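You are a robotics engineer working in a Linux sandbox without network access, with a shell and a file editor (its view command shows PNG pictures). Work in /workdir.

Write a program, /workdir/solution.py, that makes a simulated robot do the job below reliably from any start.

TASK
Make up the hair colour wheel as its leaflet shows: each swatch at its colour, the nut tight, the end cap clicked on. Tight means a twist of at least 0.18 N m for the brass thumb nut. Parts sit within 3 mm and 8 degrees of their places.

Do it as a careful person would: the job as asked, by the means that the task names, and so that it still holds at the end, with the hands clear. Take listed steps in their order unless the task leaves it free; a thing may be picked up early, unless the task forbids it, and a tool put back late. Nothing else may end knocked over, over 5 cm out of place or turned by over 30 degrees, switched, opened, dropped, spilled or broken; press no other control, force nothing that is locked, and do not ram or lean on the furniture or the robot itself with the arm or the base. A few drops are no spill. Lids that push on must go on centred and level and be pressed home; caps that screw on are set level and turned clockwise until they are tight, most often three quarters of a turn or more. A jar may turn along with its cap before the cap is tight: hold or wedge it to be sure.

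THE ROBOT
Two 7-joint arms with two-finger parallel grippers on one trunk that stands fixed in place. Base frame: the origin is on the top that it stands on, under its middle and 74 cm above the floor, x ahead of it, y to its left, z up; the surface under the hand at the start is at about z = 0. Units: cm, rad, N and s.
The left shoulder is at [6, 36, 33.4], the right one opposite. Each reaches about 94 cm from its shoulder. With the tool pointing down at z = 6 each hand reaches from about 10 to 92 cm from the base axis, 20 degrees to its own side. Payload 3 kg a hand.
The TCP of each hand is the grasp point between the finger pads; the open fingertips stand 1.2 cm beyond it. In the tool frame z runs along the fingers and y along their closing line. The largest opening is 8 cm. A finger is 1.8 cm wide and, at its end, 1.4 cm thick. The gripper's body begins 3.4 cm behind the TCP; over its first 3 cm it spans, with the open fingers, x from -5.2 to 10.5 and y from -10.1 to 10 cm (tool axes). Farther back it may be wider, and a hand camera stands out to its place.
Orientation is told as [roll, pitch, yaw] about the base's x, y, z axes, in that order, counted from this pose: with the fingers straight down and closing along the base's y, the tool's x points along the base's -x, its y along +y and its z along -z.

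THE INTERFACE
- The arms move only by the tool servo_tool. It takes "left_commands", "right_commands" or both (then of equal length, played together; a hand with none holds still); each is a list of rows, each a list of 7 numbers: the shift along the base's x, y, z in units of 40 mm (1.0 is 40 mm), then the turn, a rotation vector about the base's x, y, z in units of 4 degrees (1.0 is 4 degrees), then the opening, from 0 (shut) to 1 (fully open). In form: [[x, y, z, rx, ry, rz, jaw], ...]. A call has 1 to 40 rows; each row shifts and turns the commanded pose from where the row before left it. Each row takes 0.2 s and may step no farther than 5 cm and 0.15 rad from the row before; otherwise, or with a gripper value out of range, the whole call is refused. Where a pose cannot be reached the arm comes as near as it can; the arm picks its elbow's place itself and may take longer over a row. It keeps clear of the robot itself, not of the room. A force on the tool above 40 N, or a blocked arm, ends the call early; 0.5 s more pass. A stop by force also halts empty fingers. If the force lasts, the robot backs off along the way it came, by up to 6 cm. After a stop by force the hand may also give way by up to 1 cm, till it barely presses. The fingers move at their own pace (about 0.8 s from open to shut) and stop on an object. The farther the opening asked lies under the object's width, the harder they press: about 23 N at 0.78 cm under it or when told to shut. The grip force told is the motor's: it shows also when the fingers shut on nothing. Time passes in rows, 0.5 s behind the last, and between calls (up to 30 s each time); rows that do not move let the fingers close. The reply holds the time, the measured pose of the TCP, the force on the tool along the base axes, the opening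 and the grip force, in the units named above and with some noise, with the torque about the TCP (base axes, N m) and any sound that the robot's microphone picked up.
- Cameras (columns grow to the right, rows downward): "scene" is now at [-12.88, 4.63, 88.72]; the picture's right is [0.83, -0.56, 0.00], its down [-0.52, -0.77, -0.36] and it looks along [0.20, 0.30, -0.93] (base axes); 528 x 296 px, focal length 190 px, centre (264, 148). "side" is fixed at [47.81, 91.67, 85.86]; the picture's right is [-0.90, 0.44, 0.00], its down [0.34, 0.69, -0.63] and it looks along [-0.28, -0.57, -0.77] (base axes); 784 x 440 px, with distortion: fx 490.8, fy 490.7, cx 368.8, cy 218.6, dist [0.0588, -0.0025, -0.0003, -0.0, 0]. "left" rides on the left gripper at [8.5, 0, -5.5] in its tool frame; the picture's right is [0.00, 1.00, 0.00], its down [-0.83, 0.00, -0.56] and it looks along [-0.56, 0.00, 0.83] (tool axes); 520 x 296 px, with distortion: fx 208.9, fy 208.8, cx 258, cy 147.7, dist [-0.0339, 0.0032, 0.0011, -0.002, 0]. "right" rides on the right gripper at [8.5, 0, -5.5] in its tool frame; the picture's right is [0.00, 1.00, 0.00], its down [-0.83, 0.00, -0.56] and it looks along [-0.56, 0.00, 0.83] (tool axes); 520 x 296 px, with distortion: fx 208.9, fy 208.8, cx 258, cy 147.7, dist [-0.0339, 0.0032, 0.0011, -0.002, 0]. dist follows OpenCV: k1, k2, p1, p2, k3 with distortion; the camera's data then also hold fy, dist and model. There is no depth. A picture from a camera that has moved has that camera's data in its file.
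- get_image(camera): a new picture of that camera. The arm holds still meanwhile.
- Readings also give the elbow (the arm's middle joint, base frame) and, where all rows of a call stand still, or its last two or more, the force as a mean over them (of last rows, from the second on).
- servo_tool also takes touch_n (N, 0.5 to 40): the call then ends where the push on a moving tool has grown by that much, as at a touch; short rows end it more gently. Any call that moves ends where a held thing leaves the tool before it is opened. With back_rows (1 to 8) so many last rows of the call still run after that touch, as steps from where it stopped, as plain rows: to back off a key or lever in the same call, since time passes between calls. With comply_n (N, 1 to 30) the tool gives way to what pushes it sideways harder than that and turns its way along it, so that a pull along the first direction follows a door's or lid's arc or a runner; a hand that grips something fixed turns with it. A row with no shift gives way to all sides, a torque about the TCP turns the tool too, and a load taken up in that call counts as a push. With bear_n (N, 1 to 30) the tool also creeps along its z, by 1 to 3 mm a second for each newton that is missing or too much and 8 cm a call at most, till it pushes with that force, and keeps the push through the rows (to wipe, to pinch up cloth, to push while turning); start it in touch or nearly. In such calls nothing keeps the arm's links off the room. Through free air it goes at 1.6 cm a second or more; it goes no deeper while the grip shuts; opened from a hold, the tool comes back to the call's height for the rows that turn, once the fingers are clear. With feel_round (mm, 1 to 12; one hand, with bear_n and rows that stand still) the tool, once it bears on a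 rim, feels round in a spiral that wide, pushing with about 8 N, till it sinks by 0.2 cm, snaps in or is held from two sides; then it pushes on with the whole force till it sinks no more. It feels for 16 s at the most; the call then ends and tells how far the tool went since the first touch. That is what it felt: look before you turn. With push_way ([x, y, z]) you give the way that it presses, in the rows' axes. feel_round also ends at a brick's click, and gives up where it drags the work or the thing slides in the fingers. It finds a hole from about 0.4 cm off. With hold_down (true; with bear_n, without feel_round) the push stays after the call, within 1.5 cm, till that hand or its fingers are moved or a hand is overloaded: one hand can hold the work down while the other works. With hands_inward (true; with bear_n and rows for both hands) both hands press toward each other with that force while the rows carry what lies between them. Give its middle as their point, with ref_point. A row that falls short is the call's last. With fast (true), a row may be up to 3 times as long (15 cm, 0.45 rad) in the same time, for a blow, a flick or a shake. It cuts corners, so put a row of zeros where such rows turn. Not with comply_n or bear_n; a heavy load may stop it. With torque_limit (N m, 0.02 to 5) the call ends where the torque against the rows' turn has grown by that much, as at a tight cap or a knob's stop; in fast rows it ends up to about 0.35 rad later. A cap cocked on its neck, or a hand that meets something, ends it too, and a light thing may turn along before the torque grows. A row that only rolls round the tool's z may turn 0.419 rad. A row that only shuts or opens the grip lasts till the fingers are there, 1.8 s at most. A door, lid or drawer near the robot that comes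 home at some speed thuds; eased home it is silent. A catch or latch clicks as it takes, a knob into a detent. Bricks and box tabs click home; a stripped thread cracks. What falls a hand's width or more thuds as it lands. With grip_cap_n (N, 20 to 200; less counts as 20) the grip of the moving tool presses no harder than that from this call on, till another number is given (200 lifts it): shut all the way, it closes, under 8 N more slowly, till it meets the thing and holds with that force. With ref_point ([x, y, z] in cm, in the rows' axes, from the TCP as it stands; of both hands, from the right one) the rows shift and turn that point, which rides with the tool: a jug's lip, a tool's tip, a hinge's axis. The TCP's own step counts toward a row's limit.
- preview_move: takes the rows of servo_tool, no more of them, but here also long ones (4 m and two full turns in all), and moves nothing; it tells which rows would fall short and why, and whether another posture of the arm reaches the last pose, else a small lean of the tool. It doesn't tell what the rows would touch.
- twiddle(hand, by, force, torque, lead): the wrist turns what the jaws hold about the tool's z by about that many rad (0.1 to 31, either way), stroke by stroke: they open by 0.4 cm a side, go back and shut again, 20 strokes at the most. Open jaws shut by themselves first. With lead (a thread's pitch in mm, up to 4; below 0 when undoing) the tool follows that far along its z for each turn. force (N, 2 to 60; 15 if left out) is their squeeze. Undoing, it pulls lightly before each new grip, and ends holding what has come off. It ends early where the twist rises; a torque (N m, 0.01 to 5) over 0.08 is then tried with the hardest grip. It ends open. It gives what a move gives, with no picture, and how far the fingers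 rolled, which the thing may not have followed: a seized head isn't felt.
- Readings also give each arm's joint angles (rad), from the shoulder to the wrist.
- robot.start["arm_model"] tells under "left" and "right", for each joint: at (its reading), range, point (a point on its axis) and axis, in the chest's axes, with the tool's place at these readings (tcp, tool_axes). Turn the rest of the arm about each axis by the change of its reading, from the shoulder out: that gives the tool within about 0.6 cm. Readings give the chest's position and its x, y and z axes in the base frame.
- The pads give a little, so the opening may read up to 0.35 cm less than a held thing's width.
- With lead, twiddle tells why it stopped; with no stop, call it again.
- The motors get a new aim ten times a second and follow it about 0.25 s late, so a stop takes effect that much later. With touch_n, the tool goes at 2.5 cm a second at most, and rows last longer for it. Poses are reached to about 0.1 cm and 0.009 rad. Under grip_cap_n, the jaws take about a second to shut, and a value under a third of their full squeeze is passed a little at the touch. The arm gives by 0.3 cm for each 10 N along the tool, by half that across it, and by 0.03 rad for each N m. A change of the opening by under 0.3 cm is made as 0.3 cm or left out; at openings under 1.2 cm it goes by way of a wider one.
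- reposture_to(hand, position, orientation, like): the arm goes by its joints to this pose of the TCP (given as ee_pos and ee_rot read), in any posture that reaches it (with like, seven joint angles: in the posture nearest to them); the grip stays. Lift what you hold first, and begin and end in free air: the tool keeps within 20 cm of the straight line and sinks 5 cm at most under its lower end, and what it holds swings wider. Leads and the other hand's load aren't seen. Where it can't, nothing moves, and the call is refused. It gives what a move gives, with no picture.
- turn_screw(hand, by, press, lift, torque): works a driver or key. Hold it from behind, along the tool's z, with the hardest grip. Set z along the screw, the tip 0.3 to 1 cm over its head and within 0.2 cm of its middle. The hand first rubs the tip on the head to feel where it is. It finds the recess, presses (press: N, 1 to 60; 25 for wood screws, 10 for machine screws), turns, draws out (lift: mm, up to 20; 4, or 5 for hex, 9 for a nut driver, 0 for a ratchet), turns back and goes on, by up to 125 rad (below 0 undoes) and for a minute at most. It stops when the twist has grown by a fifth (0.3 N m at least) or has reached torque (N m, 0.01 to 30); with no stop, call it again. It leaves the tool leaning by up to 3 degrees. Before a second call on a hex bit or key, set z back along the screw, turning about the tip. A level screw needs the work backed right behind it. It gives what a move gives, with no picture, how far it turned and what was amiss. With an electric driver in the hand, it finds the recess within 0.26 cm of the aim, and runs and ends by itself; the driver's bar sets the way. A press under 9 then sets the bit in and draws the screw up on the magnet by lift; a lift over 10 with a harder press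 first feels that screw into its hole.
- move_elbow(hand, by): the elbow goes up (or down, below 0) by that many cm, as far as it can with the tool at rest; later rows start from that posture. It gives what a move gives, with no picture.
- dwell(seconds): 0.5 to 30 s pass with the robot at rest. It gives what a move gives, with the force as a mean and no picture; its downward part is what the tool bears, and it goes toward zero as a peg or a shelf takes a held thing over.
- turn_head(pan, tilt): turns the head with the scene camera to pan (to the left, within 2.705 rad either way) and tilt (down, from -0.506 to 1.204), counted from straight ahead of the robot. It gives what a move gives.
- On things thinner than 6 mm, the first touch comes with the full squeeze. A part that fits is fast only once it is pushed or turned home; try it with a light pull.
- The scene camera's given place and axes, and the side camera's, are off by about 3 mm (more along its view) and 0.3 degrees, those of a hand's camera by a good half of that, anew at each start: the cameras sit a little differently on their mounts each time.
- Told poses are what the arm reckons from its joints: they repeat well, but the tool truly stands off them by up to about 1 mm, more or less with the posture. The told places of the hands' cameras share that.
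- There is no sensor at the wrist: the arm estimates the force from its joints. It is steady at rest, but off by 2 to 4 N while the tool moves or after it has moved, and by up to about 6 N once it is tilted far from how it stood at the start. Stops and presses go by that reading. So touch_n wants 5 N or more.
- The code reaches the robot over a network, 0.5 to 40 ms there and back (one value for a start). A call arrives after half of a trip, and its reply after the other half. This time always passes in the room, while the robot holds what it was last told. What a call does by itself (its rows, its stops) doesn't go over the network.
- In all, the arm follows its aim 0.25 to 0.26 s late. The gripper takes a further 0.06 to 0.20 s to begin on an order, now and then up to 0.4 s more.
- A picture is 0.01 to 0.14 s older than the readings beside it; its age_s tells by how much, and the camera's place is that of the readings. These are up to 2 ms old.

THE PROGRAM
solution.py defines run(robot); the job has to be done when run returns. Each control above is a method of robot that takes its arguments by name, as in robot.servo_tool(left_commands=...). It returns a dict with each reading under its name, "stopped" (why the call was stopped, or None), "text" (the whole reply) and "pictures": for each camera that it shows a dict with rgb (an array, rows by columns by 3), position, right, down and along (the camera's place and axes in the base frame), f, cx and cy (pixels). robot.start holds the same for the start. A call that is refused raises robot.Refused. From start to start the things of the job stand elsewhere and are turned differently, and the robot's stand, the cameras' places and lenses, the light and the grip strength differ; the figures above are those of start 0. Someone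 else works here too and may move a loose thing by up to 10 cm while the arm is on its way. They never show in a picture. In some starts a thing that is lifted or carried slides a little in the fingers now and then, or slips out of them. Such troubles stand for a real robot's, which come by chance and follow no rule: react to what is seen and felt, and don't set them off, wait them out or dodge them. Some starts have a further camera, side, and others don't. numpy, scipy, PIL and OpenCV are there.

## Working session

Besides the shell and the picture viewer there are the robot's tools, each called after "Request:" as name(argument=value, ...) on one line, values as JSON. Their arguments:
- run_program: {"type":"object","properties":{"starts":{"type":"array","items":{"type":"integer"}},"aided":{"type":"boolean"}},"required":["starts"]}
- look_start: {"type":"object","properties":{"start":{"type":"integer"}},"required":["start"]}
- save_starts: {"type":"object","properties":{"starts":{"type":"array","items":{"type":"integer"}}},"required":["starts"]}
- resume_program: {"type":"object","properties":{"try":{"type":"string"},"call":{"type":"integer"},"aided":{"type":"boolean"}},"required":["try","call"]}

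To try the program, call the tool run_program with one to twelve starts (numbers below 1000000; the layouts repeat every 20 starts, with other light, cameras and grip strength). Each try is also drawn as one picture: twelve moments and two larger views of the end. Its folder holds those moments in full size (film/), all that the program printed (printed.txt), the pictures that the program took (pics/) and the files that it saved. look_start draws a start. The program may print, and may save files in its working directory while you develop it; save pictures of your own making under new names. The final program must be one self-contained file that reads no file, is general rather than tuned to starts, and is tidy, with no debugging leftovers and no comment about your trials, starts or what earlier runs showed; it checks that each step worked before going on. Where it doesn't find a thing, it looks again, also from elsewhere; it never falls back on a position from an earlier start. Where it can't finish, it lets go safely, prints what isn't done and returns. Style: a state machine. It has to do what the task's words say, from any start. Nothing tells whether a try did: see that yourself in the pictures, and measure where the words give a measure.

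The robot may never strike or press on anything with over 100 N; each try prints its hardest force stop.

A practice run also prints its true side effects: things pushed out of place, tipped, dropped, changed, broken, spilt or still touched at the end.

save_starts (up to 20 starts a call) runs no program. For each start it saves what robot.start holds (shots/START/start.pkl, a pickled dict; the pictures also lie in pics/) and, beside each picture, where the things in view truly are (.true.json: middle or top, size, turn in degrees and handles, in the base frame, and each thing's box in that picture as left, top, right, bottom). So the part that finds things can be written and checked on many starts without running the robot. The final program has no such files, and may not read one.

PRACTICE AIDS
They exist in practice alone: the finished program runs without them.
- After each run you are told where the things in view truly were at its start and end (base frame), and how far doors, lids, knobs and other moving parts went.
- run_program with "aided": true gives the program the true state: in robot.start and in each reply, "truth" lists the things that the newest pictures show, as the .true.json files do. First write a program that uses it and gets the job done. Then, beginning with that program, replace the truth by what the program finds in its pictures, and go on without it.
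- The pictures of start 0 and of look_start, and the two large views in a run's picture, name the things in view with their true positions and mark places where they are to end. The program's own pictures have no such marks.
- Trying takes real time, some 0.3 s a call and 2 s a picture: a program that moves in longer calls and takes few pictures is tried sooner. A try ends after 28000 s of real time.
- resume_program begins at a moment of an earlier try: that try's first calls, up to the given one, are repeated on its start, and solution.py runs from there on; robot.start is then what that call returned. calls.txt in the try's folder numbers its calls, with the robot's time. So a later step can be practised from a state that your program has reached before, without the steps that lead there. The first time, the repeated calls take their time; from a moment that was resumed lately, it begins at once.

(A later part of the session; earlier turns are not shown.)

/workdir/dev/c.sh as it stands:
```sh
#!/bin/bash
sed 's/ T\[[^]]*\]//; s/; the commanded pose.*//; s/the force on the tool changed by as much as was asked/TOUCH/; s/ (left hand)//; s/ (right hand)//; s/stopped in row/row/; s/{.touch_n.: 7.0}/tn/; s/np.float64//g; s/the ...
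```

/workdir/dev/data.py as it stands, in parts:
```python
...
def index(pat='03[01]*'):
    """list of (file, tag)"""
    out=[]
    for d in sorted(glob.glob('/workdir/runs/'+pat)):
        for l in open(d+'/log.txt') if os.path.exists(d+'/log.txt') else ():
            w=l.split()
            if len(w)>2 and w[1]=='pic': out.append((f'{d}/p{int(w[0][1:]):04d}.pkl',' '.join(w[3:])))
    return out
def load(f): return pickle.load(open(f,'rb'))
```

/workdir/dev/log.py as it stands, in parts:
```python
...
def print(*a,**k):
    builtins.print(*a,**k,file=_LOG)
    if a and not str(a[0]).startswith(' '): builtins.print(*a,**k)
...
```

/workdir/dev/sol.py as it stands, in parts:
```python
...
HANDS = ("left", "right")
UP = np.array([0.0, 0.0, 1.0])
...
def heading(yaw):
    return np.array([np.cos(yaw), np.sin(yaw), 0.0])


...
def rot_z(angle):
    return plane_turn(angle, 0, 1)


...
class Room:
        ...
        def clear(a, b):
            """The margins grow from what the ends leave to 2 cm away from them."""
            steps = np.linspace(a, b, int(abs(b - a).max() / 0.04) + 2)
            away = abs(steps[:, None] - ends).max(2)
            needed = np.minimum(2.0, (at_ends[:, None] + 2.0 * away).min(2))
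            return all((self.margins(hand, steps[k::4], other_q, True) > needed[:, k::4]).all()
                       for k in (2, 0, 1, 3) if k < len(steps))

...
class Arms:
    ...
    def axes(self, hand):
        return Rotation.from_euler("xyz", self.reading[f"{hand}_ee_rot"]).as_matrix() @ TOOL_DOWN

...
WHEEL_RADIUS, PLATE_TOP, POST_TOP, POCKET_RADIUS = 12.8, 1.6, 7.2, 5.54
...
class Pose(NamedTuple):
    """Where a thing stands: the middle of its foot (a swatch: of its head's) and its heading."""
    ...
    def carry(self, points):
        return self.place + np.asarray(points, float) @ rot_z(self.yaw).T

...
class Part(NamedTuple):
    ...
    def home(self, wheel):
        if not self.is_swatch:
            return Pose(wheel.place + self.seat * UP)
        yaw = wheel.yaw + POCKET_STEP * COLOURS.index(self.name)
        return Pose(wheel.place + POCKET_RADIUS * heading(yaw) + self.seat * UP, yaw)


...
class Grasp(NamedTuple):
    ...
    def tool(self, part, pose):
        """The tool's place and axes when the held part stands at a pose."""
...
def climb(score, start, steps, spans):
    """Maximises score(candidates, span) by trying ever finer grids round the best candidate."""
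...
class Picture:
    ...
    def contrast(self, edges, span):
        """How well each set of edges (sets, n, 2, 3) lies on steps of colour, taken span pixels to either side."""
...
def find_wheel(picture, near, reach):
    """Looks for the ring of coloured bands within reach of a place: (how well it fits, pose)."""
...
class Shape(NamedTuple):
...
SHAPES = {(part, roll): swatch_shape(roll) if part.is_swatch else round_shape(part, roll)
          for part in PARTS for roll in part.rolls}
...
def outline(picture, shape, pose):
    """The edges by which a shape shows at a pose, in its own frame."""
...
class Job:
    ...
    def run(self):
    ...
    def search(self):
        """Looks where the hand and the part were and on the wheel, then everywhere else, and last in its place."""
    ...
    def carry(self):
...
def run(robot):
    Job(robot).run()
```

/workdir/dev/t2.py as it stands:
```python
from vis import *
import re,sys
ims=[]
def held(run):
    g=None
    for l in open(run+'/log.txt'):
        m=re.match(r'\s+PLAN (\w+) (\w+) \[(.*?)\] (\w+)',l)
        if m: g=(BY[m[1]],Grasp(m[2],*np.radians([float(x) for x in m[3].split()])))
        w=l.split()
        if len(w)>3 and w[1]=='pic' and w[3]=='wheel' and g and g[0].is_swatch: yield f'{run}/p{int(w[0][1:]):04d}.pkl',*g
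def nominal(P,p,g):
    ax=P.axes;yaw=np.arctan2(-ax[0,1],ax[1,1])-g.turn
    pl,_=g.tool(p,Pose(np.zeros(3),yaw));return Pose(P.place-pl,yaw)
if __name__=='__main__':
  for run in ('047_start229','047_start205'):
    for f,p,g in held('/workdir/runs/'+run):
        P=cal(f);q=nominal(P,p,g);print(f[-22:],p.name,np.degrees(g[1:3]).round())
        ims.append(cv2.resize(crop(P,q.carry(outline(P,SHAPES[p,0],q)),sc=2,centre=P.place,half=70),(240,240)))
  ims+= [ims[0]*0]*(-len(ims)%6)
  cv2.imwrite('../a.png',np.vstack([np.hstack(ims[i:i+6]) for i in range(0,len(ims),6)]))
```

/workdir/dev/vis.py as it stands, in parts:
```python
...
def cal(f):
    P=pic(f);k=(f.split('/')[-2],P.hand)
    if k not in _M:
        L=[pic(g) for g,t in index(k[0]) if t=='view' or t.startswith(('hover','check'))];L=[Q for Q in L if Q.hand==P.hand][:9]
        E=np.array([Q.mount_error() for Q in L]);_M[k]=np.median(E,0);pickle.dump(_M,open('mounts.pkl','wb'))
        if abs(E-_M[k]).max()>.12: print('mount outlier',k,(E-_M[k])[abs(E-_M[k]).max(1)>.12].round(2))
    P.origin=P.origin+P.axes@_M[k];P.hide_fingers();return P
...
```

View /workdir/a.png

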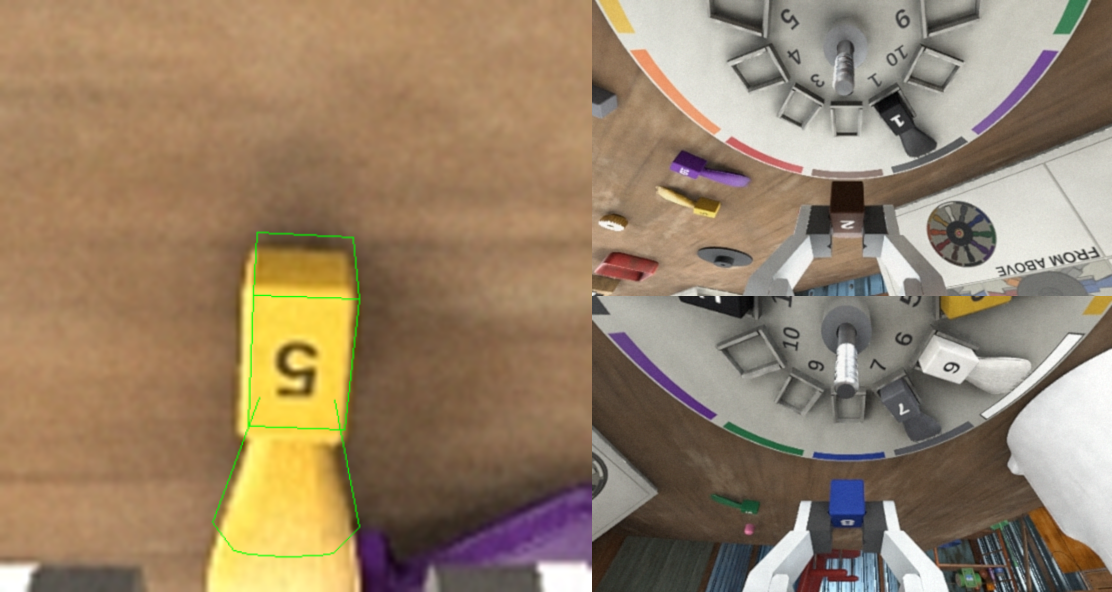

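```bash
cd /workdir/runs/047_start205; sed -n '/#392 pic/,/SITS/p;' log.txt | ../../dev/c.sh 1 | head -12; cd /workdir/dev; cat > t3.py <<'E'
from t2 import *
import glob
from multiprocessing import Pool
def one(run):
    out=[]
    L=open(run+'/log.txt').read().split('\n')
    for f,p,g in held(run):
        P=cal(f);q=nominal(P,p,g);P.clear[:]=1
        E=q.carry(outline(P,Shape(SHAPES[p,0].solids[:1],*SHAPES[p,0][1:]),q))
        ax=heading(q.yaw)
        def sc(c,span): return P.contrast(E+(c[:,:1]*ax+c[:,1:2]*UP+c[:,2:]*P.axes[:,1])[:,None,None],span)
        s0=sc(np.zeros((1,3)),2)[0];b=climb(sc,np.zeros(3),(.15,.15,.05),(3,2,1.5,1.2));s1=sc(b[None],2)[0]
        n=int(f[-8:-4]);i=next(i for i,l in enumerate(L) if l.startswith(f'  #{n} pic'))
        z=[];res='?'
        for l in L[i+1:i+40]:
            if 'SITS' in l: res=l.split()[3];break
            if not l.startswith(' '): res=l[:40];break
            if 'servo' in l and 'touch_n' in l: z.append(round(float(re.search(r'p\[[^\]]*,([\d.]+)\]',l)[1])-g.tool(p,Pose(1.6*UP))[0][2],2))
        out.append((f[-22:],p.name,np.degrees(g[1:3]).round().tolist(),round(s0,2),round(s1,2),b.round(2).tolist(),z[1:],res))
    return out
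runs=sorted(glob.glob('/workdir/runs/04[27]_*'))
for r in runs:
    for h in HANDS: cal(next(f for f,t in index(r.split('/')[-1]) if load(f)[1]['hand']==h))
R=sum(Pool(4).map(one,runs),[])
pickle.dump(R,open('held.pkl','wb'))
B=np.array([r[5] for r in R]);print(len(R),np.percentile(B,[0,2,10,50,90,98,100],axis=0))
print(np.percentile([r[3] for r in R],[0,2,10,50]))
for r in R:
    if r[-1]!='True' or abs(np.array(r[5])).max()>.22 or len(r[6])>3: print(*r)
E
python t3.py 2>&1 | grep -v outlier | sed 's/np.float64//g'
```

```text
  #392 pic left wheel blue
  #394 t645.6 servo l tn p[26.97,39.64,4.6] r[0.0,-0.314,1.81] F[1.4,-0.4,-0.3] g1.44 q[0.5,0.4,-0.1,2.8,2.2,-0.3,-0.0] 
  #395 t648.1 servo l tn p[27.03,39.65,3.98] r[0.0,-0.314,1.819] F[2.2,-0.4,0.5] g1.44 q[0.5,0.4,-0.1,2.8,2.2,-0.3,0.0] row 9: TOUCH
  #396 t650.2 servo l {'touch_n': 10} p[27.11,39.28,4.03] r[-0.005,-0.319,1.814] F[3.3,5.2,-0.5] g1.44 q[0.5,0.4,-0.1,2.8,2.2,-0.3,0.0] 
  #397 t652.0 servo l tn p[27.12,39.26,3.72] r[-0.005,-0.32,1.817] F[2.5,7.6,-1.0] g1.44 q[0.5,0.4,-0.1,2.8,2.2,-0.3,0.1] row 6: TOUCH
  #398 t653.8 servo l  p[27.12,39.27,3.72] r[-0.005,-0.317,1.815] F[-0.6,1.0,-0.2] g2.12 q[0.5,0.4,-0.1,2.8,2.2,-0.3,0.0] 
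  #399 t655.1 servo l  p[27.01,39.17,10.01] r[0.012,-0.309,1.801] F[0.8,-1.5,-0.4] g2.12 q[0.2,0.2,0.2,2.8,2.5,-0.5,-0.4] 
  #400 t657.7 repos l  p[48.62,67.01,26.41] r[-0.651,-0.288,1.229] F[1.2,0.8,0.5] g2.12 q[-0.7,-0.1,0.1,2.5,1.2,0.4,-0.6] dq 0.02 
  #401 t660.9 repos l  p[4.71,80.75,42.47] r[-0.009,0.005,0.799] F[0.6,0.1,0.1] g2.12 q[-1.6,-0.3,0.0,2.2,0.0,1.3,-0.8] dq 0.01 
  #402 t662.8 repos r  p[42.94,-64.54,39.03] r[0.073,0.056,0.821] F[0.1,-1.5,0.0] g7.99 q[-1.0,-0.2,0.3,2.2,0.0,1.3,-1.5] dq 0.03 
  #403 t665.4 repos r  p[52.49,-22.77,35.14] r[0.142,-0.056,2.443] F[0.3,0.2,-0.4] g7.99 q[-0.3,-0.1,0.6,2.1,0.0,1.3,-2.2] dq 0.01 
  #404 t668.5 repos r  p[28.39,28.93,16.16] r[-0.002,0.487,-1.571] F[1.1,-0.1,-2.0] g7.99 q[0.7,0.6,0.5,2.0,-0.2,0.2,-3.4] dq 0.07 
 [ 0.41  0.03 -0.25]]
161 [[-0.56  -0.56  -0.06 ]
 [-0.482 -0.49  -0.04 ]
 [-0.38  -0.32  -0.02 ]
 [ 0.11  -0.13   0.   ]
 [ 0.39   0.11   0.02 ]
 [ 0.466  0.376  0.04 ]
 [ 0.52   0.43   0.04 ]]
[0.37 0.42 0.48 0.69]
042_start201/p0113.pkl brown [0.0, 0.0] 0.66 0.72 [0.39, -0.22, 0.01] [(0.29), (0.28), (0.1)] True
042_start201/p0135.pkl red [0.0, 20.0] 0.77 0.81 [0.34, -0.56, 0.0] [(0.43), (0.41), (0.06)] True
042_start201/p0157.pkl orange [0.0, -10.0] 0.68 0.77 [0.36, -0.06, 0.01] [(0.29), (0.25), (0.07)] True
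042_start201/p0253.pkl blue [0.0, 0.0] 0.69 0.72 [0.26, -0.13, -0.01] [(0.34), (0.35), (0.08)] True
042_start201/p0274.pkl green [0.0, 0.0] 0.7 0.76 [0.51, -0.28, -0.01] [(0.39), (0.38), (0.12)] True
042_start201/p0296.pkl purple [0.0, 10.0] 0.74 0.78 [0.47, -0.36, -0.02] [(0.41), (0.4), (0.1)] True
042_start202/p0115.pkl brown [0.0, -10.0] 0.65 0.7 [0.34, -0.08, -0.02] [(0.35), (0.32), (0.11)] True
042_start202/p0185.pkl orange [0.0, -10.0] 0.69 0.76 [0.26, -0.04, 0.02] [(0.32), (0.31), (0.12)] True
042_start202/p0267.pkl white [0.0, -10.0] 0.55 0.58 [-0.41, 0.39, 0.01] [(0.38), (0.35), (0.11)] True
042_start202/p0309.pkl grey [0.0, -10.0] 0.37 0.52 [-0.36, 0.39, 0.02] [(0.4), (0.34), (0.11)] True
042_start202/p0331.pkl blue [0.0, 10.0] 0.69 0.72 [0.39, -0.37, -0.01] [(0.45), (0.43), (0.1)] True
042_start202/p0379.pkl purple [0.0, 20.0] 0.74 0.79 [0.39, -0.49, -0.01] [(0.4), (0.42), (0.1)] True
042_start204/p0073.pkl black [0.0, 20.0] 0.72 0.74 [0.15, -0.26, -0.01] [(0.32), (0.31), (0.1)] True
042_start204/p0108.pkl brown [0.0, 10.0] 0.64 0.71 [0.34, -0.26, 0.01] [(0.33), (0.31), (0.1)] True
042_start204/p0131.pkl red [0.0, 0.0] 0.7 0.8 [0.41, -0.19, 0.0] [(0.17), (0.18), (0.12), (0.91), (0.46), (0.48), (0.48), (0.83), (0.46), (0.47), (0.47)] red: it does not go into its pocket
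042_start204/p0179.pkl red [0.0, 20.0] 0.75 0.82 [0.41, -0.49, -0.02] [(0.38), (0.44), (0.11)] True
042_start204/p0233.pkl gold [180.0, -10.0] 0.59 0.67 [-0.3, 0.06, -0.01] [(0.05)] True
042_start206/p0092.pkl black [0.0, 0.0] 0.65 0.67 [0.26, -0.22, -0.02] [(0.39), (0.37), (0.03)] True
042_start206/p0113.pkl brown [0.0, -10.0] 0.64 0.66 [0.34, -0.19, 0.01] [(0.43), (0.43), (0.03)] True
042_start206/p0140.pkl red [180.0, 0.0] 0.75 0.78 [-0.49, -0.32, -0.01] [(0.32), (0.28), (0.03)] True
042_start206/p0229.pkl gold [180.0, 0.0] 0.64 0.7 [-0.22, -0.28, -0.01] [(0.41), (0.37), (0.05)] True
042_start206/p0254.pkl white [0.0, -10.0] 0.57 0.6 [0.22, 0.36, 0.01] [(0.37), (0.39), (0.12)] True
042_start206/p0280.pkl grey [0.0, -10.0] 0.41 0.43 [-0.45, 0.15, 0.01] [(0.35), (0.37), (0.02)] True
042_start206/p0325.pkl blue [0.0, -10.0] 0.65 0.76 [0.26, -0.26, 0.01] [(0.45), (0.46), (0.08)] True
042_start206/p0354.pkl green [0.0, 0.0] 0.72 0.76 [0.41, -0.26, 0.01] [(0.36), (0.36), (0.13)] True
042_start206/p0380.pkl purple [0.0, 0.0] 0.72 0.76 [0.34, -0.32, -0.02] [(0.35), (0.34), (0.02)] True
042_start209/p0123.pkl brown [180.0, 0.0] 0.66 0.69 [-0.37, -0.22, 0.01] [(0.4), (0.36), (0.09)] True
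042_start209/p0148.pkl red [180.0, -18.0] 0.72 0.72 [-0.43, -0.13, 0.0] [(0.46), (0.53), (0.11)] True
042_start209/p0171.pkl orange [0.0, 0.0] 0.7 0.76 [0.49, -0.3, -0.01] [(0.4), (0.38), (0.06)] True
042_start209/p0211.pkl gold [0.0, 10.0] 0.71 0.74 [0.41, -0.51, -0.01] [(0.43), (0.42), (0.05)] True
042_start209/p0237.pkl white [180.0, 0.0] 0.48 0.51 [-0.38, -0.24, -0.04] [(0.45), (0.41), (0.08)] True
042_start209/p0348.pkl grey [180.0, -18.0] 0.46 0.59 [0.34, -0.11, 0.04] [(0.69), (0.72), (0.75), (1.11), (0.68), (0.61), (0.53), (1.04), (0.96), (0.96), (0.96)] grey: it has slid in the fingers
042_start209/p0392.pkl grey [0.0, 0.0] 0.67 0.68 [0.26, -0.22, 0.0] [(0.38), (0.34), (0.09)] True
042_start209/p0415.pkl blue [0.0, 0.0] 0.67 0.74 [0.34, -0.11, 0.0] [(0.33), (0.29), (0.1)] True
042_start209/p0438.pkl green [0.0, 0.0] 0.75 0.76 [0.28, -0.21, -0.01] [(0.32), (0.33), (0.11)] True
042_start210/p0147.pkl red [180.0, 0.0] 0.76 0.78 [-0.34, -0.19, 0.02] [(0.32), (0.29), (0.06)] True
042_start210/p0263.pkl blue [0.0, 0.0] 0.7 0.74 [0.22, -0.24, 0.02] [(0.4), (0.42), (0.07)] True
042_start210/p0284.pkl green [0.0, 0.0] 0.76 0.78 [0.24, -0.13, 0.01] [(0.26), (0.27), (0.08)] True
042_start210/p0306.pkl purple [0.0, 0.0] 0.76 0.77 [0.3, -0.24, 0.02] [(0.34), (0.35), (0.05)] True
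042_start218/p0103.pkl brown [0.0, 0.0] 0.67 0.7 [0.24, -0.24, -0.01] [(0.39), (0.44), (0.08)] True
042_start218/p0124.pkl red [0.0, -18.0] 0.74 0.8 [0.34, -0.06, -0.01] [(0.3), (0.3), (0.07)] True
042_start218/p0150.pkl orange [180.0, 0.0] 0.73 0.76 [-0.39, -0.22, -0.01] [(0.36), (0.34), (0.09)] True
042_start218/p0302.pkl blue [0.0, 0.0] 0.71 0.74 [0.28, -0.13, -0.01] [(0.33), (0.34), (0.09)] True
042_start218/p0323.pkl green [0.0, 0.0] 0.75 0.76 [0.32, -0.22, 0.0] [(0.38), (0.4), (0.11)] True
042_start218/p0345.pkl purple [0.0, 0.0] 0.75 0.76 [0.43, -0.3, 0.01] [(0.37), (0.37), (0.09)] True
042_start219/p0115.pkl black [0.0, 30.0] 0.62 0.68 [0.0, -0.32, 0.02] [(0.4), (0.38), (0.07)] True
042_start219/p0136.pkl brown [0.0, 10.0] 0.7 0.73 [0.22, -0.32, -0.01] [(0.31), (0.31), (0.08)] True
042_start219/p0158.pkl red [0.0, 30.0] 0.81 0.83 [0.11, -0.39, 0.0] [(0.39), (0.41), (0.08)] True
042_start219/p0213.pkl gold [180.0, 0.0] 0.7 0.72 [-0.19, -0.21, 0.01] [(0.54), (0.59), (0.54), (1.12), (0.81), (0.81), (0.81), (1.05), (0.84), (0.84), (0.8)] gold: it does not go into its pocket
042_start219/p0269.pkl gold [180.0, 0.0] 0.68 0.66 [0.34, 0.19, -0.01] [(0.32), (0.28), (0.08)] True
042_start219/p0352.pkl grey [0.0, -18.0] 0.44 0.47 [-0.45, 0.22, 0.0] [(0.54), (0.58), (0.55), (1.07), (0.79), (0.82), (0.82)] grey: it has slid in the fingers
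042_start219/p0392.pkl grey [0.0, -18.0] 0.49 0.51 [-0.28, 0.13, -0.01] [(0.44), (0.42), (0.11)] True
042_start219/p0421.pkl blue [180.0, -10.0] 0.7 0.71 [-0.3, -0.13, 0.01] [(0.42), (0.39), (0.09)] True
042_start219/p0447.pkl green [0.0, 0.0] 0.74 0.78 [0.3, -0.3, 0.02] [(0.4), (0.4), (0.1)] True
042_start219/p0469.pkl purple [0.0, 10.0] 0.71 0.8 [0.24, -0.45, 0.01] [(0.41), (0.44), (0.07)] True
047_start200/p0082.pkl black [0.0, 20.0] 0.65 0.7 [0.34, -0.43, -0.02] [(0.36), (0.37), (0.06)] True
047_start200/p0108.pkl brown [0.0, 0.0] 0.65 0.67 [0.34, -0.3, -0.01] [(0.39), (0.39), (0.11)] True
047_start200/p0134.pkl red [180.0, 0.0] 0.74 0.77 [-0.37, -0.22, -0.01] [(0.34), (0.3), (0.06)] True
047_start200/p0160.pkl orange [0.0, -10.0] 0.73 0.76 [0.45, -0.24, 0.01] [(0.4), (0.38), (0.03)] True
047_start200/p0236.pkl grey [0.0, -18.0] 0.48 0.49 [-0.38, 0.17, 0.04] [(0.31), (0.33), (0.09)] True
047_start200/p0293.pkl green [0.0, 0.0] 0.73 0.76 [0.28, -0.3, -0.01] [(0.34), (0.29), (0.1)] True
047_start203/p0080.pkl black [0.0, 20.0] 0.59 0.68 [0.39, -0.47, -0.02] [(0.42), (0.39), (0.12)] True
047_start203/p0101.pkl brown [0.0, 20.0] 0.68 0.71 [0.24, -0.41, 0.01] [(0.38), (0.42), (0.14)] True
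047_start203/p0148.pkl orange [180.0, -18.0] 0.67 0.69 [-0.37, -0.09, -0.04] [(0.41), (0.39), (0.12)] True
047_start203/p0289.pkl purple [0.0, 0.0] 0.74 0.76 [0.41, -0.3, -0.02] [(0.31), (0.3), (0.11)] True
047_start205/p0108.pkl black [0.0, 30.0] 0.75 0.76 [0.11, -0.3, -0.01] [(0.36), (0.39), (0.05)] True
047_start205/p0138.pkl brown [0.0, -10.0] 0.67 0.69 [-0.09, 0.11, 0.0] [(0.5), (0.62), (0.58), (1.08), (0.79), (0.8), (0.81)] brown: it has slid in the fingers
047_start205/p0182.pkl brown [180.0, 0.0] 0.66 0.66 [-0.56, -0.24, 0.0] [(0.33), (0.37), (0.15)] True
047_start205/p0205.pkl red [0.0, 20.0] 0.74 0.79 [0.36, -0.49, -0.01] [(0.4), (0.38), (0.13)] True
047_start205/p0230.pkl orange [180.0, -10.0] 0.71 0.73 [-0.28, -0.19, -0.01] [(0.41), (0.41), (0.08)] True
047_start205/p0312.pkl grey [0.0, -18.0] 0.42 0.46 [-0.41, 0.38, 0.02] [(0.38), (0.4), (0.11)] True
047_start205/p0339.pkl blue [0.0, -18.0] 0.73 0.76 [0.26, -0.04, -0.01] [(0.41), (0.45), (0.42), (0.96), (0.68), (0.67), (0.67), (0.88), (0.68), (0.68), (0.58)] blue: it does not go into its pocket
047_start205/p0423.pkl green [0.0, 0.0] 0.72 0.75 [0.34, -0.3, -0.02] [(0.35), (0.43), (0.12)] True
047_start205/p0449.pkl purple [0.0, -10.0] 0.73 0.76 [0.34, -0.11, -0.01] [(0.36), (0.35), (0.15)] True
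047_start207/p0118.pkl red [180.0, 0.0] 0.75 0.77 [-0.41, -0.17, -0.01] [(0.32), (0.29), (0.1)] True
047_start207/p0174.pkl gold [180.0, 0.0] 0.69 0.7 [-0.38, -0.24, 0.0] [(0.39), (0.37), (0.08)] True
047_start207/p0199.pkl white [0.0, -10.0] 0.57 0.61 [0.34, 0.26, 0.02] [(0.4), (0.39), (0.06)] True
047_start208/p0088.pkl brown [180.0, 0.0] 0.63 0.66 [-0.32, -0.3, -0.01] [(0.38), (0.43), (0.1)] True
047_start208/p0110.pkl red [0.0, 0.0] 0.73 0.77 [0.39, -0.36, -0.02] [(0.39), (0.41), (0.07)] True
047_start208/p0270.pkl grey [180.0, 0.0] 0.46 0.47 [-0.28, -0.19, -0.02] [(0.31), (0.29), (0.12)] True
047_start208/p0296.pkl blue [180.0, 0.0] 0.66 0.69 [-0.38, -0.32, 0.0] [(0.42), (0.46), (0.05)] True
047_start208/p0319.pkl green [0.0, -18.0] 0.77 0.79 [0.43, -0.17, 0.01] [(0.37), (0.37), (0.05)] True
047_start208/p0345.pkl purple [0.0, 0.0] 0.73 0.75 [0.26, -0.19, 0.0] [(0.34), (0.31), (0.08)] True
047_start211/p0099.pkl brown [180.0, 0.0] 0.63 0.68 [-0.49, -0.15, 0.02] [(0.27), (0.22), (0.11)] True
047_start211/p0124.pkl red [180.0, 0.0] 0.75 0.77 [-0.49, -0.3, -0.01] [(0.35), (0.32), (0.1)] True
047_start212/p0147.pkl red [0.0, 30.0] 0.79 0.81 [0.06, -0.34, -0.01] [(0.33), (0.38), (0.12)] True
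047_start212/p0169.pkl orange [180.0, 0.0] 0.73 0.75 [-0.41, -0.17, -0.01] [(0.35), (0.36), (0.13)] True
047_start212/p0193.pkl gold [180.0, 0.0] 0.68 0.69 [-0.3, -0.13, -0.01] [(0.33), (0.29), (0.11)] True
047_start212/p0223.pkl white [0.0, -10.0] 0.47 0.6 [-0.36, 0.43, 0.0] [(0.36), (0.34), (0.09)] True
047_start212/p0249.pkl grey [0.0, -10.0] 0.46 0.53 [-0.39, 0.34, 0.01] [(0.39), (0.42), (0.08)] True
047_start212/p0324.pkl green [0.0, 0.0] 0.73 0.75 [0.39, -0.28, -0.01] [(0.4), (0.41), (0.12)] True
047_start229/p0103.pkl brown [180.0, 0.0] 0.69 0.7 [-0.38, -0.24, 0.0] [(0.44), (0.44), (0.16)] True
047_start229/p0129.pkl red [0.0, 20.0] 0.8 0.81 [0.28, -0.43, -0.01] [(0.38), (0.38), (0.1)] True
047_start229/p0166.pkl orange [0.0, 0.0] 0.68 0.78 [0.38, -0.15, -0.01] [(0.37), (0.33), (0.1)] True
047_start229/p0207.pkl gold [0.0, 0.0] 0.52 0.71 [0.52, 0.02, 0.0] [(0.22)] False
```

```bash
cd /workdir/runs/; sed -n '/#213 pic/,/^gold/p;/#352 pic/,/^grey/p' 042_start219/log.txt | ../dev/c.sh | grep -v "^ *#2[2][0-9]" | head -20;  sed -n '/#131 pic/,/^red/p' 042_start204/log.txt | ../dev/c.sh | head -9; cd ../dev; cat > t4.py <<'E'
from t2 import *
import glob
from multiprocessing import Pool
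# in the wheel frame of the following overview: where the tool was at the landing, after the slide, at the end
def one(run):
    out=[];L=open(run+'/log.txt').read().split('\n');I=index(run.split('/')[-1])
    for f,p,g in held(run):
        k=[a for a,t in I].index(f);fo=next((a for a,t in I[k+1:] if t.startswith('over-')),None);fb=[a for a,t in I[:k] if t.startswith('over-')][-1]
        P=cal(f);q=nominal(P,p,g);c=q.place-POCKET_RADIUS*heading(q.yaw)
        W0=find_wheel(cal(fb),c,3)[1];W1=find_wheel(cal(fo),c,3)[1]
        n=int(f[-8:-4]);i=next(i for i,l in enumerate(L) if l.startswith(f'  #{n} pic'));z=[]
        h=p.home(W0);pl=g.tool(p,h)[0]
        for l in L[i+1:i+40]:
            if 'SITS' in l: res=l.split()[3];break
            if not l.startswith(' '): res='fail';break
            if 'servo' in l and 'touch_n' in l: z.append(np.r_[(np.array(eval(re.search(r'p(\[[^\]]*\])',l)[1]))-pl)@rot_z(h.yaw),np.array(eval(re.search(r'F(\[[^\]]*\])',l)[1]))@rot_z(h.yaw)])
        out.append((f[-22:],p.name,np.degrees(g[1:3]).round().tolist(),np.array(z),((W1.place-W0.place)@rot_z(h.yaw))[:2],res))
    return out
R=sum(Pool(4).map(one,sorted(glob.glob('/workdir/runs/04[27]_*'))),[])
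np.set_printoptions(precision=2)
ok=[r for r in R if r[-1]=='True' and len(r[3])==4]
for k in (1,2,3): print(k,'\n',np.percentile([r[3][k] for r in ok],[0,10,50,90,100],axis=0))
print(np.percentile([r[4] for r in ok],[0,10,50,90,100],axis=0))
for r in R:
    if r not in ok[:0] and (r[-1]!='True' or len(r[3])!=4): print(r[0],r[1],r[2],r[-1],r[4],*r[3][1:4,:5])
E
python t4.py 2>&1 | grep -v outlier
```

```text
  #213 pic left wheel gold
  #215 t343.8 servo l tn p[27.87,31.52,4.49] r[-0.005,0.002,0.586] F[0.1,-0.4,0.9] g1.43 
  #216 t346.1 servo l tn p[27.88,31.53,3.94] r[-0.005,0.002,0.581] F[0.4,-0.5,1.9] g1.43 row 9: TOUCH
  #217 t348.2 servo l {'touch_n': 10} p[28.18,31.67,3.99] r[0.002,0.0,0.583] F[-3.7,-2.8,3.4] g1.43 
  #218 t349.3 servo l tn p[28.15,31.67,3.94] r[0.002,-0.002,0.583] F[-2.9,-2.6,3.2] g1.43 row 3: TOUCH
  #219 t350.0 servo l  p[28.41,31.72,4.4] r[0.0,-0.005,0.583] F[1.0,-0.3,1.0] g1.43 
gold: it does not go into its pocket
  #352 pic right wheel grey
  #354 t565.3 servo r tn p[28.3,38.69,4.65] r[0.002,-0.314,2.47] F[0.0,-1.4,1.6] g1.43 
  #355 t567.8 servo r tn p[28.33,38.74,4.16] r[0.002,-0.314,2.47] F[-0.3,-1.0,2.5] g1.43 row 10: TOUCH
  #356 t569.9 servo r {'touch_n': 10} p[28.63,38.43,4.2] r[-0.011,-0.32,2.473] F[-0.4,2.0,1.1] g1.43 
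  #357 t571.6 servo r tn p[28.63,38.48,4.17] r[-0.002,-0.309,2.472] F[-3.2,-0.1,1.9] g1.43 row 6: TOUCH
  #358 t572.3 servo r  p[28.74,38.32,4.59] r[-0.002,-0.307,2.472] F[-0.8,-1.5,0.0] g1.43 
  #359 t573.2 servo r tn p[28.2,38.6,4.69] r[0.002,-0.316,2.47] F[0.3,-1.7,0.3] g1.43 
  #360 t575.2 servo r tn p[28.22,38.6,4.41] r[0.002,-0.316,2.47] F[0.0,-1.5,1.7] g1.43 row 7: TOUCH
  #361 t577.3 servo r {'touch_n': 10} p[28.53,38.29,4.44] r[0.002,-0.316,2.47] F[-1.0,-0.3,1.8] g1.43 
  #362 t578.8 servo r tn p[28.62,38.28,4.44] r[0.002,-0.319,2.471] F[-0.4,-0.5,2.0] g1.43 row 5: TOUCH
grey: it has slid in the fingers
  #131 pic left wheel red
  #133 t214.8 servo l tn p[34.17,26.8,4.25] r[0.0,0.002,-1.222] F[0.8,-1.8,2.8] g1.41 
  #134 t217.3 servo l tn p[34.15,26.91,3.57] r[0.0,0.002,-1.229] F[-0.2,-1.1,2.8] g1.41 row 10: TOUCH
  #135 t219.2 servo l {'touch_n': 10} p[34.06,27.22,3.58] r[0.0,0.0,-1.229] F[0.1,-4.5,2.3] g1.41 
  #136 t220.5 servo l tn p[34.07,27.2,3.52] r[0.002,-0.003,-1.229] F[0.4,-6.8,1.1] g1.41 row 4: TOUCH
  #137 t221.2 servo l  p[33.99,27.32,3.96] r[0.0,0.0,-1.229] F[-1.8,-1.5,1.5] g1.41 
  #138 t222.2 servo l tn p[34.4,26.98,4.31] r[0.002,0.0,-1.229] F[-1.2,-0.3,1.7] g1.41 
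  #139 t224.3 servo l tn p[34.43,26.95,3.86] r[0.0,0.0,-1.22] F[-0.3,-0.9,3.2] g1.41 row 8: TOUCH
  #140 t226.4 servo l {'touch_n': 10} p[34.26,27.44,3.88] r[0.002,-0.002,-1.229] F[-0.1,-0.9,0.7] g1.41 
1 
 [[-0.08 -0.45  0.26 -2.79 -3.04 -2.2 ]
 [ 0.17 -0.1   0.32 -1.62 -1.38 -0.5 ]
 [ 0.31 -0.01  0.38 -0.03 -0.03  1.  ]
 [ 0.44  0.09  0.42  1.32  1.5   2.8 ]
 [ 0.76  0.47  0.5   4.62  4.44  3.9 ]]
2 
 [[-0.54 -0.46  0.22 -1.7  -6.93 -4.1 ]
 [-0.21 -0.11  0.3   0.3  -2.23 -1.7 ]
 [-0.07 -0.01  0.37  3.2   0.19 -0.1 ]
 [ 0.03  0.09  0.43  6.07  2.36  1.6 ]
 [ 0.32  0.48  0.53  9.51  6.41  3.1 ]]
3 
 [[-0.55 -0.43  0.02 -2.96 -4.71 -2.5 ]
 [-0.21 -0.12  0.05 -0.2  -1.62 -0.5 ]
 [-0.07 -0.    0.09  1.91  0.02  1.6 ]
 [ 0.03  0.1   0.12  5.    1.72  3.9 ]
 [ 0.32  0.46  0.17  9.15  6.15  7.  ]]
[[-0.19 -0.14]
 [-0.05 -0.04]
 [ 0.    0.  ]
 [ 0.04  0.04]
 [ 0.2   0.19]]
042_start201/p0200.pkl white [0.0, 0.0] True [-0.01  0.  ] [ 0.16 -0.04  0.1  -0.88  0.53]
042_start204/p0131.pkl red [0.0, 0.0] fail [-0.02  0.01] [ 0.27  0.01  0.17  0.97 -0.56] [-0.06  0.03  0.18  4.26 -1.45] [-0.03  0.03  0.12  6.53 -1.95]
042_start204/p0233.pkl gold [180.0, -10.0] True [0.01 0.03] [0.04 0.01 0.05 0.01 0.5 ]
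042_start209/p0348.pkl grey [180.0, -18.0] fail [-0.01 -0.02] [ 0.26 -0.05  0.69  0.68 -1.11] [-0.06 -0.14  0.72  6.24 -1.28] [-0.08 -0.16  0.75  3.19 -0.65]
042_start219/p0213.pkl gold [180.0, 0.0] fail [ 0.05 -0.  ] [ 0.38  0.03  0.54 -0.05  0.64] [0.05 0.08 0.59 4.63 0.27] [0.08 0.07 0.54 3.86 0.55]
042_start219/p0352.pkl grey [0.0, -18.0] fail [ 0.11 -0.01] [ 0.36  0.06  0.54 -0.38  0.97] [-0.07  0.12  0.58  1.55 -1.32] [-0.04  0.08  0.55  2.45  2.06]
047_start205/p0138.pkl brown [0.0, -10.0] fail [0.01 0.01] [ 0.21 -0.09  0.5   0.99  0.84] [-0.2  -0.08  0.62  6.33  1.05] [-0.18 -0.09  0.58  6.31  1.69]
047_start205/p0339.pkl blue [0.0, -18.0] fail [0.03 0.01] [ 0.18  0.14  0.41 -1.36 -0.49] [-0.09  0.14  0.45  1.86 -4.17] [-0.08  0.13  0.42  1.79  0.18]
047_start208/p0161.pkl gold [180.0, -10.0] True [0.07 0.16] [ 0.08  0.1   0.02 -3.92 -2.06]
047_start229/p0207.pkl gold [0.0, 0.0] False [0.07 0.03] [0.38 0.05 0.22 0.55 0.59]
```

```bash
cd /workdir/dev; cat > t3.py <<'E'
from t2 import *
import glob
from multiprocessing import Pool
H={r[0]:r for r in pickle.load(open('held.pkl','rb'))}
def one(run):
    out=[]
    for f,p,g in held(run):
        P=cal(f);q=nominal(P,p,g);P.clear[:]=1
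        E=q.carry(outline(P,Shape(SHAPES[p,0].solids[:1],*SHAPES[p,0][1:]),q))
        s=np.arange(-.9,.91,.05);v=P.contrast(E+s[:,None,None,None]*P.axes[:,0],1.5)
        out.append((round(s[v.argmax()],2),round(v.max(),2),round(v[abs(s)<.26].max(),2),*H[f[-22:]][:3],H[f[-22:]][-1]))
    return out
R=sum(Pool(4).map(one,sorted(glob.glob('/workdir/runs/04[27]_*'))),[])
print(np.percentile([r[0] for r in R],[0,2,10,50,90,98,100]))
for r in R:
    if r[-1]!='True' or abs(r[0])>.24: print(*r)
E
python t3.py 2>&1 | grep -v outlier | sed 's/np.float64//g'
```

```text
[-0.65 -0.29 -0.15  0.    0.15  0.44  0.6 ]
0.6 0.42 0.41 042_start202/p0309.pkl grey [0.0, -10.0] True
-0.15 0.76 0.76 042_start204/p0131.pkl red [0.0, 0.0] red: it does not go into its pocket
-0.3 0.64 0.64 042_start204/p0233.pkl gold [180.0, -10.0] True
0.3 0.66 0.65 042_start206/p0229.pkl gold [180.0, 0.0] True
0.6 0.41 0.37 042_start206/p0280.pkl grey [0.0, -10.0] True
0.45 0.47 0.46 042_start209/p0102.pkl black [0.0, -10.0] True
0.4 0.51 0.47 042_start209/p0348.pkl grey [180.0, -18.0] grey: it has slid in the fingers
-0.3 0.61 0.6 042_start210/p0086.pkl black [0.0, 0.0] True
0.1 0.69 0.69 042_start219/p0213.pkl gold [180.0, 0.0] gold: it does not go into its pocket
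0.4 0.4 0.4 042_start219/p0352.pkl grey [0.0, -18.0] grey: it has slid in the fingers
0.25 0.74 0.74 042_start219/p0469.pkl purple [0.0, 10.0] True
-0.1 0.65 0.65 047_start205/p0138.pkl brown [0.0, -10.0] brown: it has slid in the fingers
-0.1 0.71 0.71 047_start205/p0339.pkl blue [0.0, -18.0] blue: it does not go into its pocket
-0.65 0.56 0.56 047_start207/p0199.pkl white [0.0, -10.0] True
0.25 0.62 0.62 047_start208/p0088.pkl brown [180.0, 0.0] True
-0.25 0.64 0.64 047_start211/p0099.pkl brown [180.0, 0.0] True
0.6 0.42 0.42 047_start212/p0249.pkl grey [0.0, -10.0] True
0.3 0.71 0.7 047_start212/p0350.pkl purple [180.0, 0.0] True
-0.55 0.69 0.53 047_start229/p0207.pkl gold [0.0, 0.0] False
```

```bash
cd /workdir/dev; sed -i 's/;P.clear\[:\]=1//' t3.py; python t3.py 2>&1 | grep -v outlier | sed 's/np.float64//g' | awk '$2-$3>0.03'; cat x2.py; cat inject.py; cat sub.py; grep -n "" ../runs/047_start229/calls.txt | sed -n '208,216p' | cut -c1-120
```

```text
-0.9 0.11 0.06 042_start201/p0227.pkl grey [180.0, -10.0] True
0.6 0.8 0.76 042_start202/p0236.pkl gold [0.0, -10.0] True
-0.85 0.2 0.12 042_start204/p0211.pkl orange [180.0, -10.0] True
-0.55 0.14 0.07 042_start204/p0233.pkl gold [180.0, -10.0] True
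-0.9 0.3 0.23 042_start204/p0340.pkl green [180.0, 0.0] True
-0.5 0.21 0.17 042_start206/p0140.pkl red [180.0, 0.0] True
-0.9 0.31 0.22 042_start206/p0229.pkl gold [180.0, 0.0] True
0.6 0.61 0.5 042_start206/p0280.pkl grey [0.0, -10.0] True
0.55 0.82 0.76 042_start206/p0325.pkl blue [0.0, -10.0] True
0.4 0.8 0.74 042_start209/p0102.pkl black [0.0, -10.0] True
-0.75 0.52 0.36 042_start209/p0237.pkl white [180.0, 0.0] True
-0.7 0.35 0.31 042_start209/p0348.pkl grey [180.0, -18.0] grey: it has slid in the fingers
-0.7 0.19 0.11 042_start210/p0147.pkl red [180.0, 0.0] True
-0.7 0.27 0.15 042_start210/p0195.pkl gold [180.0, -18.0] True
-0.9 0.34 0.2 042_start218/p0261.pkl grey [180.0, 0.0] True
-0.85 0.35 0.3 042_start219/p0213.pkl gold [180.0, 0.0] gold: it does not go into its pocket
-0.9 0.51 0.47 042_start219/p0269.pkl gold [180.0, 0.0] True
-0.75 0.26 0.22 047_start203/p0215.pkl grey [180.0, 0.0] True
0.4 0.59 0.55 047_start207/p0199.pkl white [0.0, -10.0] True
0.6 0.81 0.77 047_start211/p0299.pkl blue [0.0, -10.0] True
-0.9 0.35 0.28 047_start211/p0328.pkl green [180.0, 0.0] True
-0.7 0.22 0.18 047_start212/p0169.pkl orange [180.0, 0.0] True
-0.85 0.24 0.13 047_start212/p0193.pkl gold [180.0, 0.0] True
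-0.5 0.8 0.14 047_start229/p0207.pkl gold [0.0, 0.0] False
def setup(robot,W,L,hand,loose):
    J=begin(robot);J.hand=hand;J.scene.wheel=Pose(np.array([*W[:2],0]),np.radians(W[2]+90));J.room.post=J.scene.wheel.place
    a=np.radians(L[2]+90);J.room.leaflet=Pose(np.array([*L[:2],0])-9.65*heading(a),a)
    J.scene.loose={p:Pose(np.array([*v,0])) for p,v in loose.items()};J.scene.fitted=[p for p in PARTS if p not in loose];J.part=list(loose)[0]
    return J
def tr(tag):
    A=JOB.arms;h=JOB.hand;T={t['name']:t for t in A.robot.get_image(camera=h).get('truth') or []}
    print(tag,A.place(h),A.reading[h+'_force'],A.gap(h),[(T[n]['centre'],T[n]['yaw'],T[n]['tilt']) for n in('colour wheel base','brass thumb nut') if n in T],str(A.reading['stopped'])[:50])
def run(robot):
    J=setup(robot,(34.95,37.2,-88),(59.4,35.5,-90),'left',{NUT:(19.55+E[0],6.9),CAP:(40,81)})
    J.plan=Plan(Grasp('left',np.pi),np.radians(100)-np.pi);J.taken=J.scene.loose[NUT]
    J.grasp();J.carry();J.scene.wheel=Pose(np.array([34.95+E[1],37.2+E[2],0]),J.scene.wheel.yaw);tr('hover')
    call=J.arms.call
    def spy(c,**k):
        r=call(c,**k)
        if c=='twiddle' or 'bear_n' in k or 'comply_n' in k: tr(c[:5]+str([x for x in k if 'comm' not in x and x not in('hand','by','force','torque','lead')]))
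        return r
    J.arms.call=spy
    try: J.put_on_post()()
    except Setback as e: print(e)
# dev only: lets parts fall on their way, to practise the recovery
_Job=Job
class Job(_Job):
    fallen=set()
    def carry(s):
        rng=s.__dict__.setdefault('rng',np.random.default_rng(int(1e3*np.mean(s.arms.robot.start['pictures']['left']['rgb']))))
        if s.part not in s.fallen and rng.random()<(.45 if s.part.is_swatch else .8):
            s.fallen.add(s.part);A=s.arms;W=s.scene.wheel.place
            spot=W+rng.uniform(2,13.5)*heading(rng.uniform(0,7)) if rng.random()<.6 else (W+A.place(s.hand))*[.5,.5,0]+[*rng.normal(0,3,2),0]
            for _ in range(30):
                ax=Rotation.from_rotvec(rng.normal(0,.2,3)).as_matrix()@tool_axes(rng.uniform(0,7),s.plan.grasp.lean);path=[(spot+rng.uniform(9.5,14)*UP,ax)]*2
                if s.planner.cost(s.hand,path)<4: break
            A.go(s.hand,path);A.set_jaw(s.hand,5);s.offset=None;A.call('dwell',seconds=1.5)
            raise Setback('DROPPED')
        s.fallen.add(s.part)
        return super().carry()
def sub(f,a,b,n=1):
    f='/workdir/src/'+f if '/' not in f else f
    s=open(f).read();assert s.count(a)>=1,(f,a);assert n==0 or s.count(a)==n,(f,a,s.count(a));open(f,'w').write(s.replace(a,b))
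def between(f,a,b,new):
    f='/workdir/src/'+f if '/' not in f else f
    s=open(f).read();assert s.count(a)==1,(f,a,s.count(a));i=s.index(a);j=s.index(b,i+1) if b else len(s);open(f,'w').write(s[:i]+new+s[j:])
208:208 346.2 s preview_move
209:209 348.9 s servo_tool
210:210 351.8 s servo_tool
211:211 353.2 s servo_tool
212:212 354.5 s servo_tool
213:213 357.0 s reposture_to
214:214 358.9 s reposture_to
215:215 360.2 s servo_tool
216:216 360.2 s get_image
```

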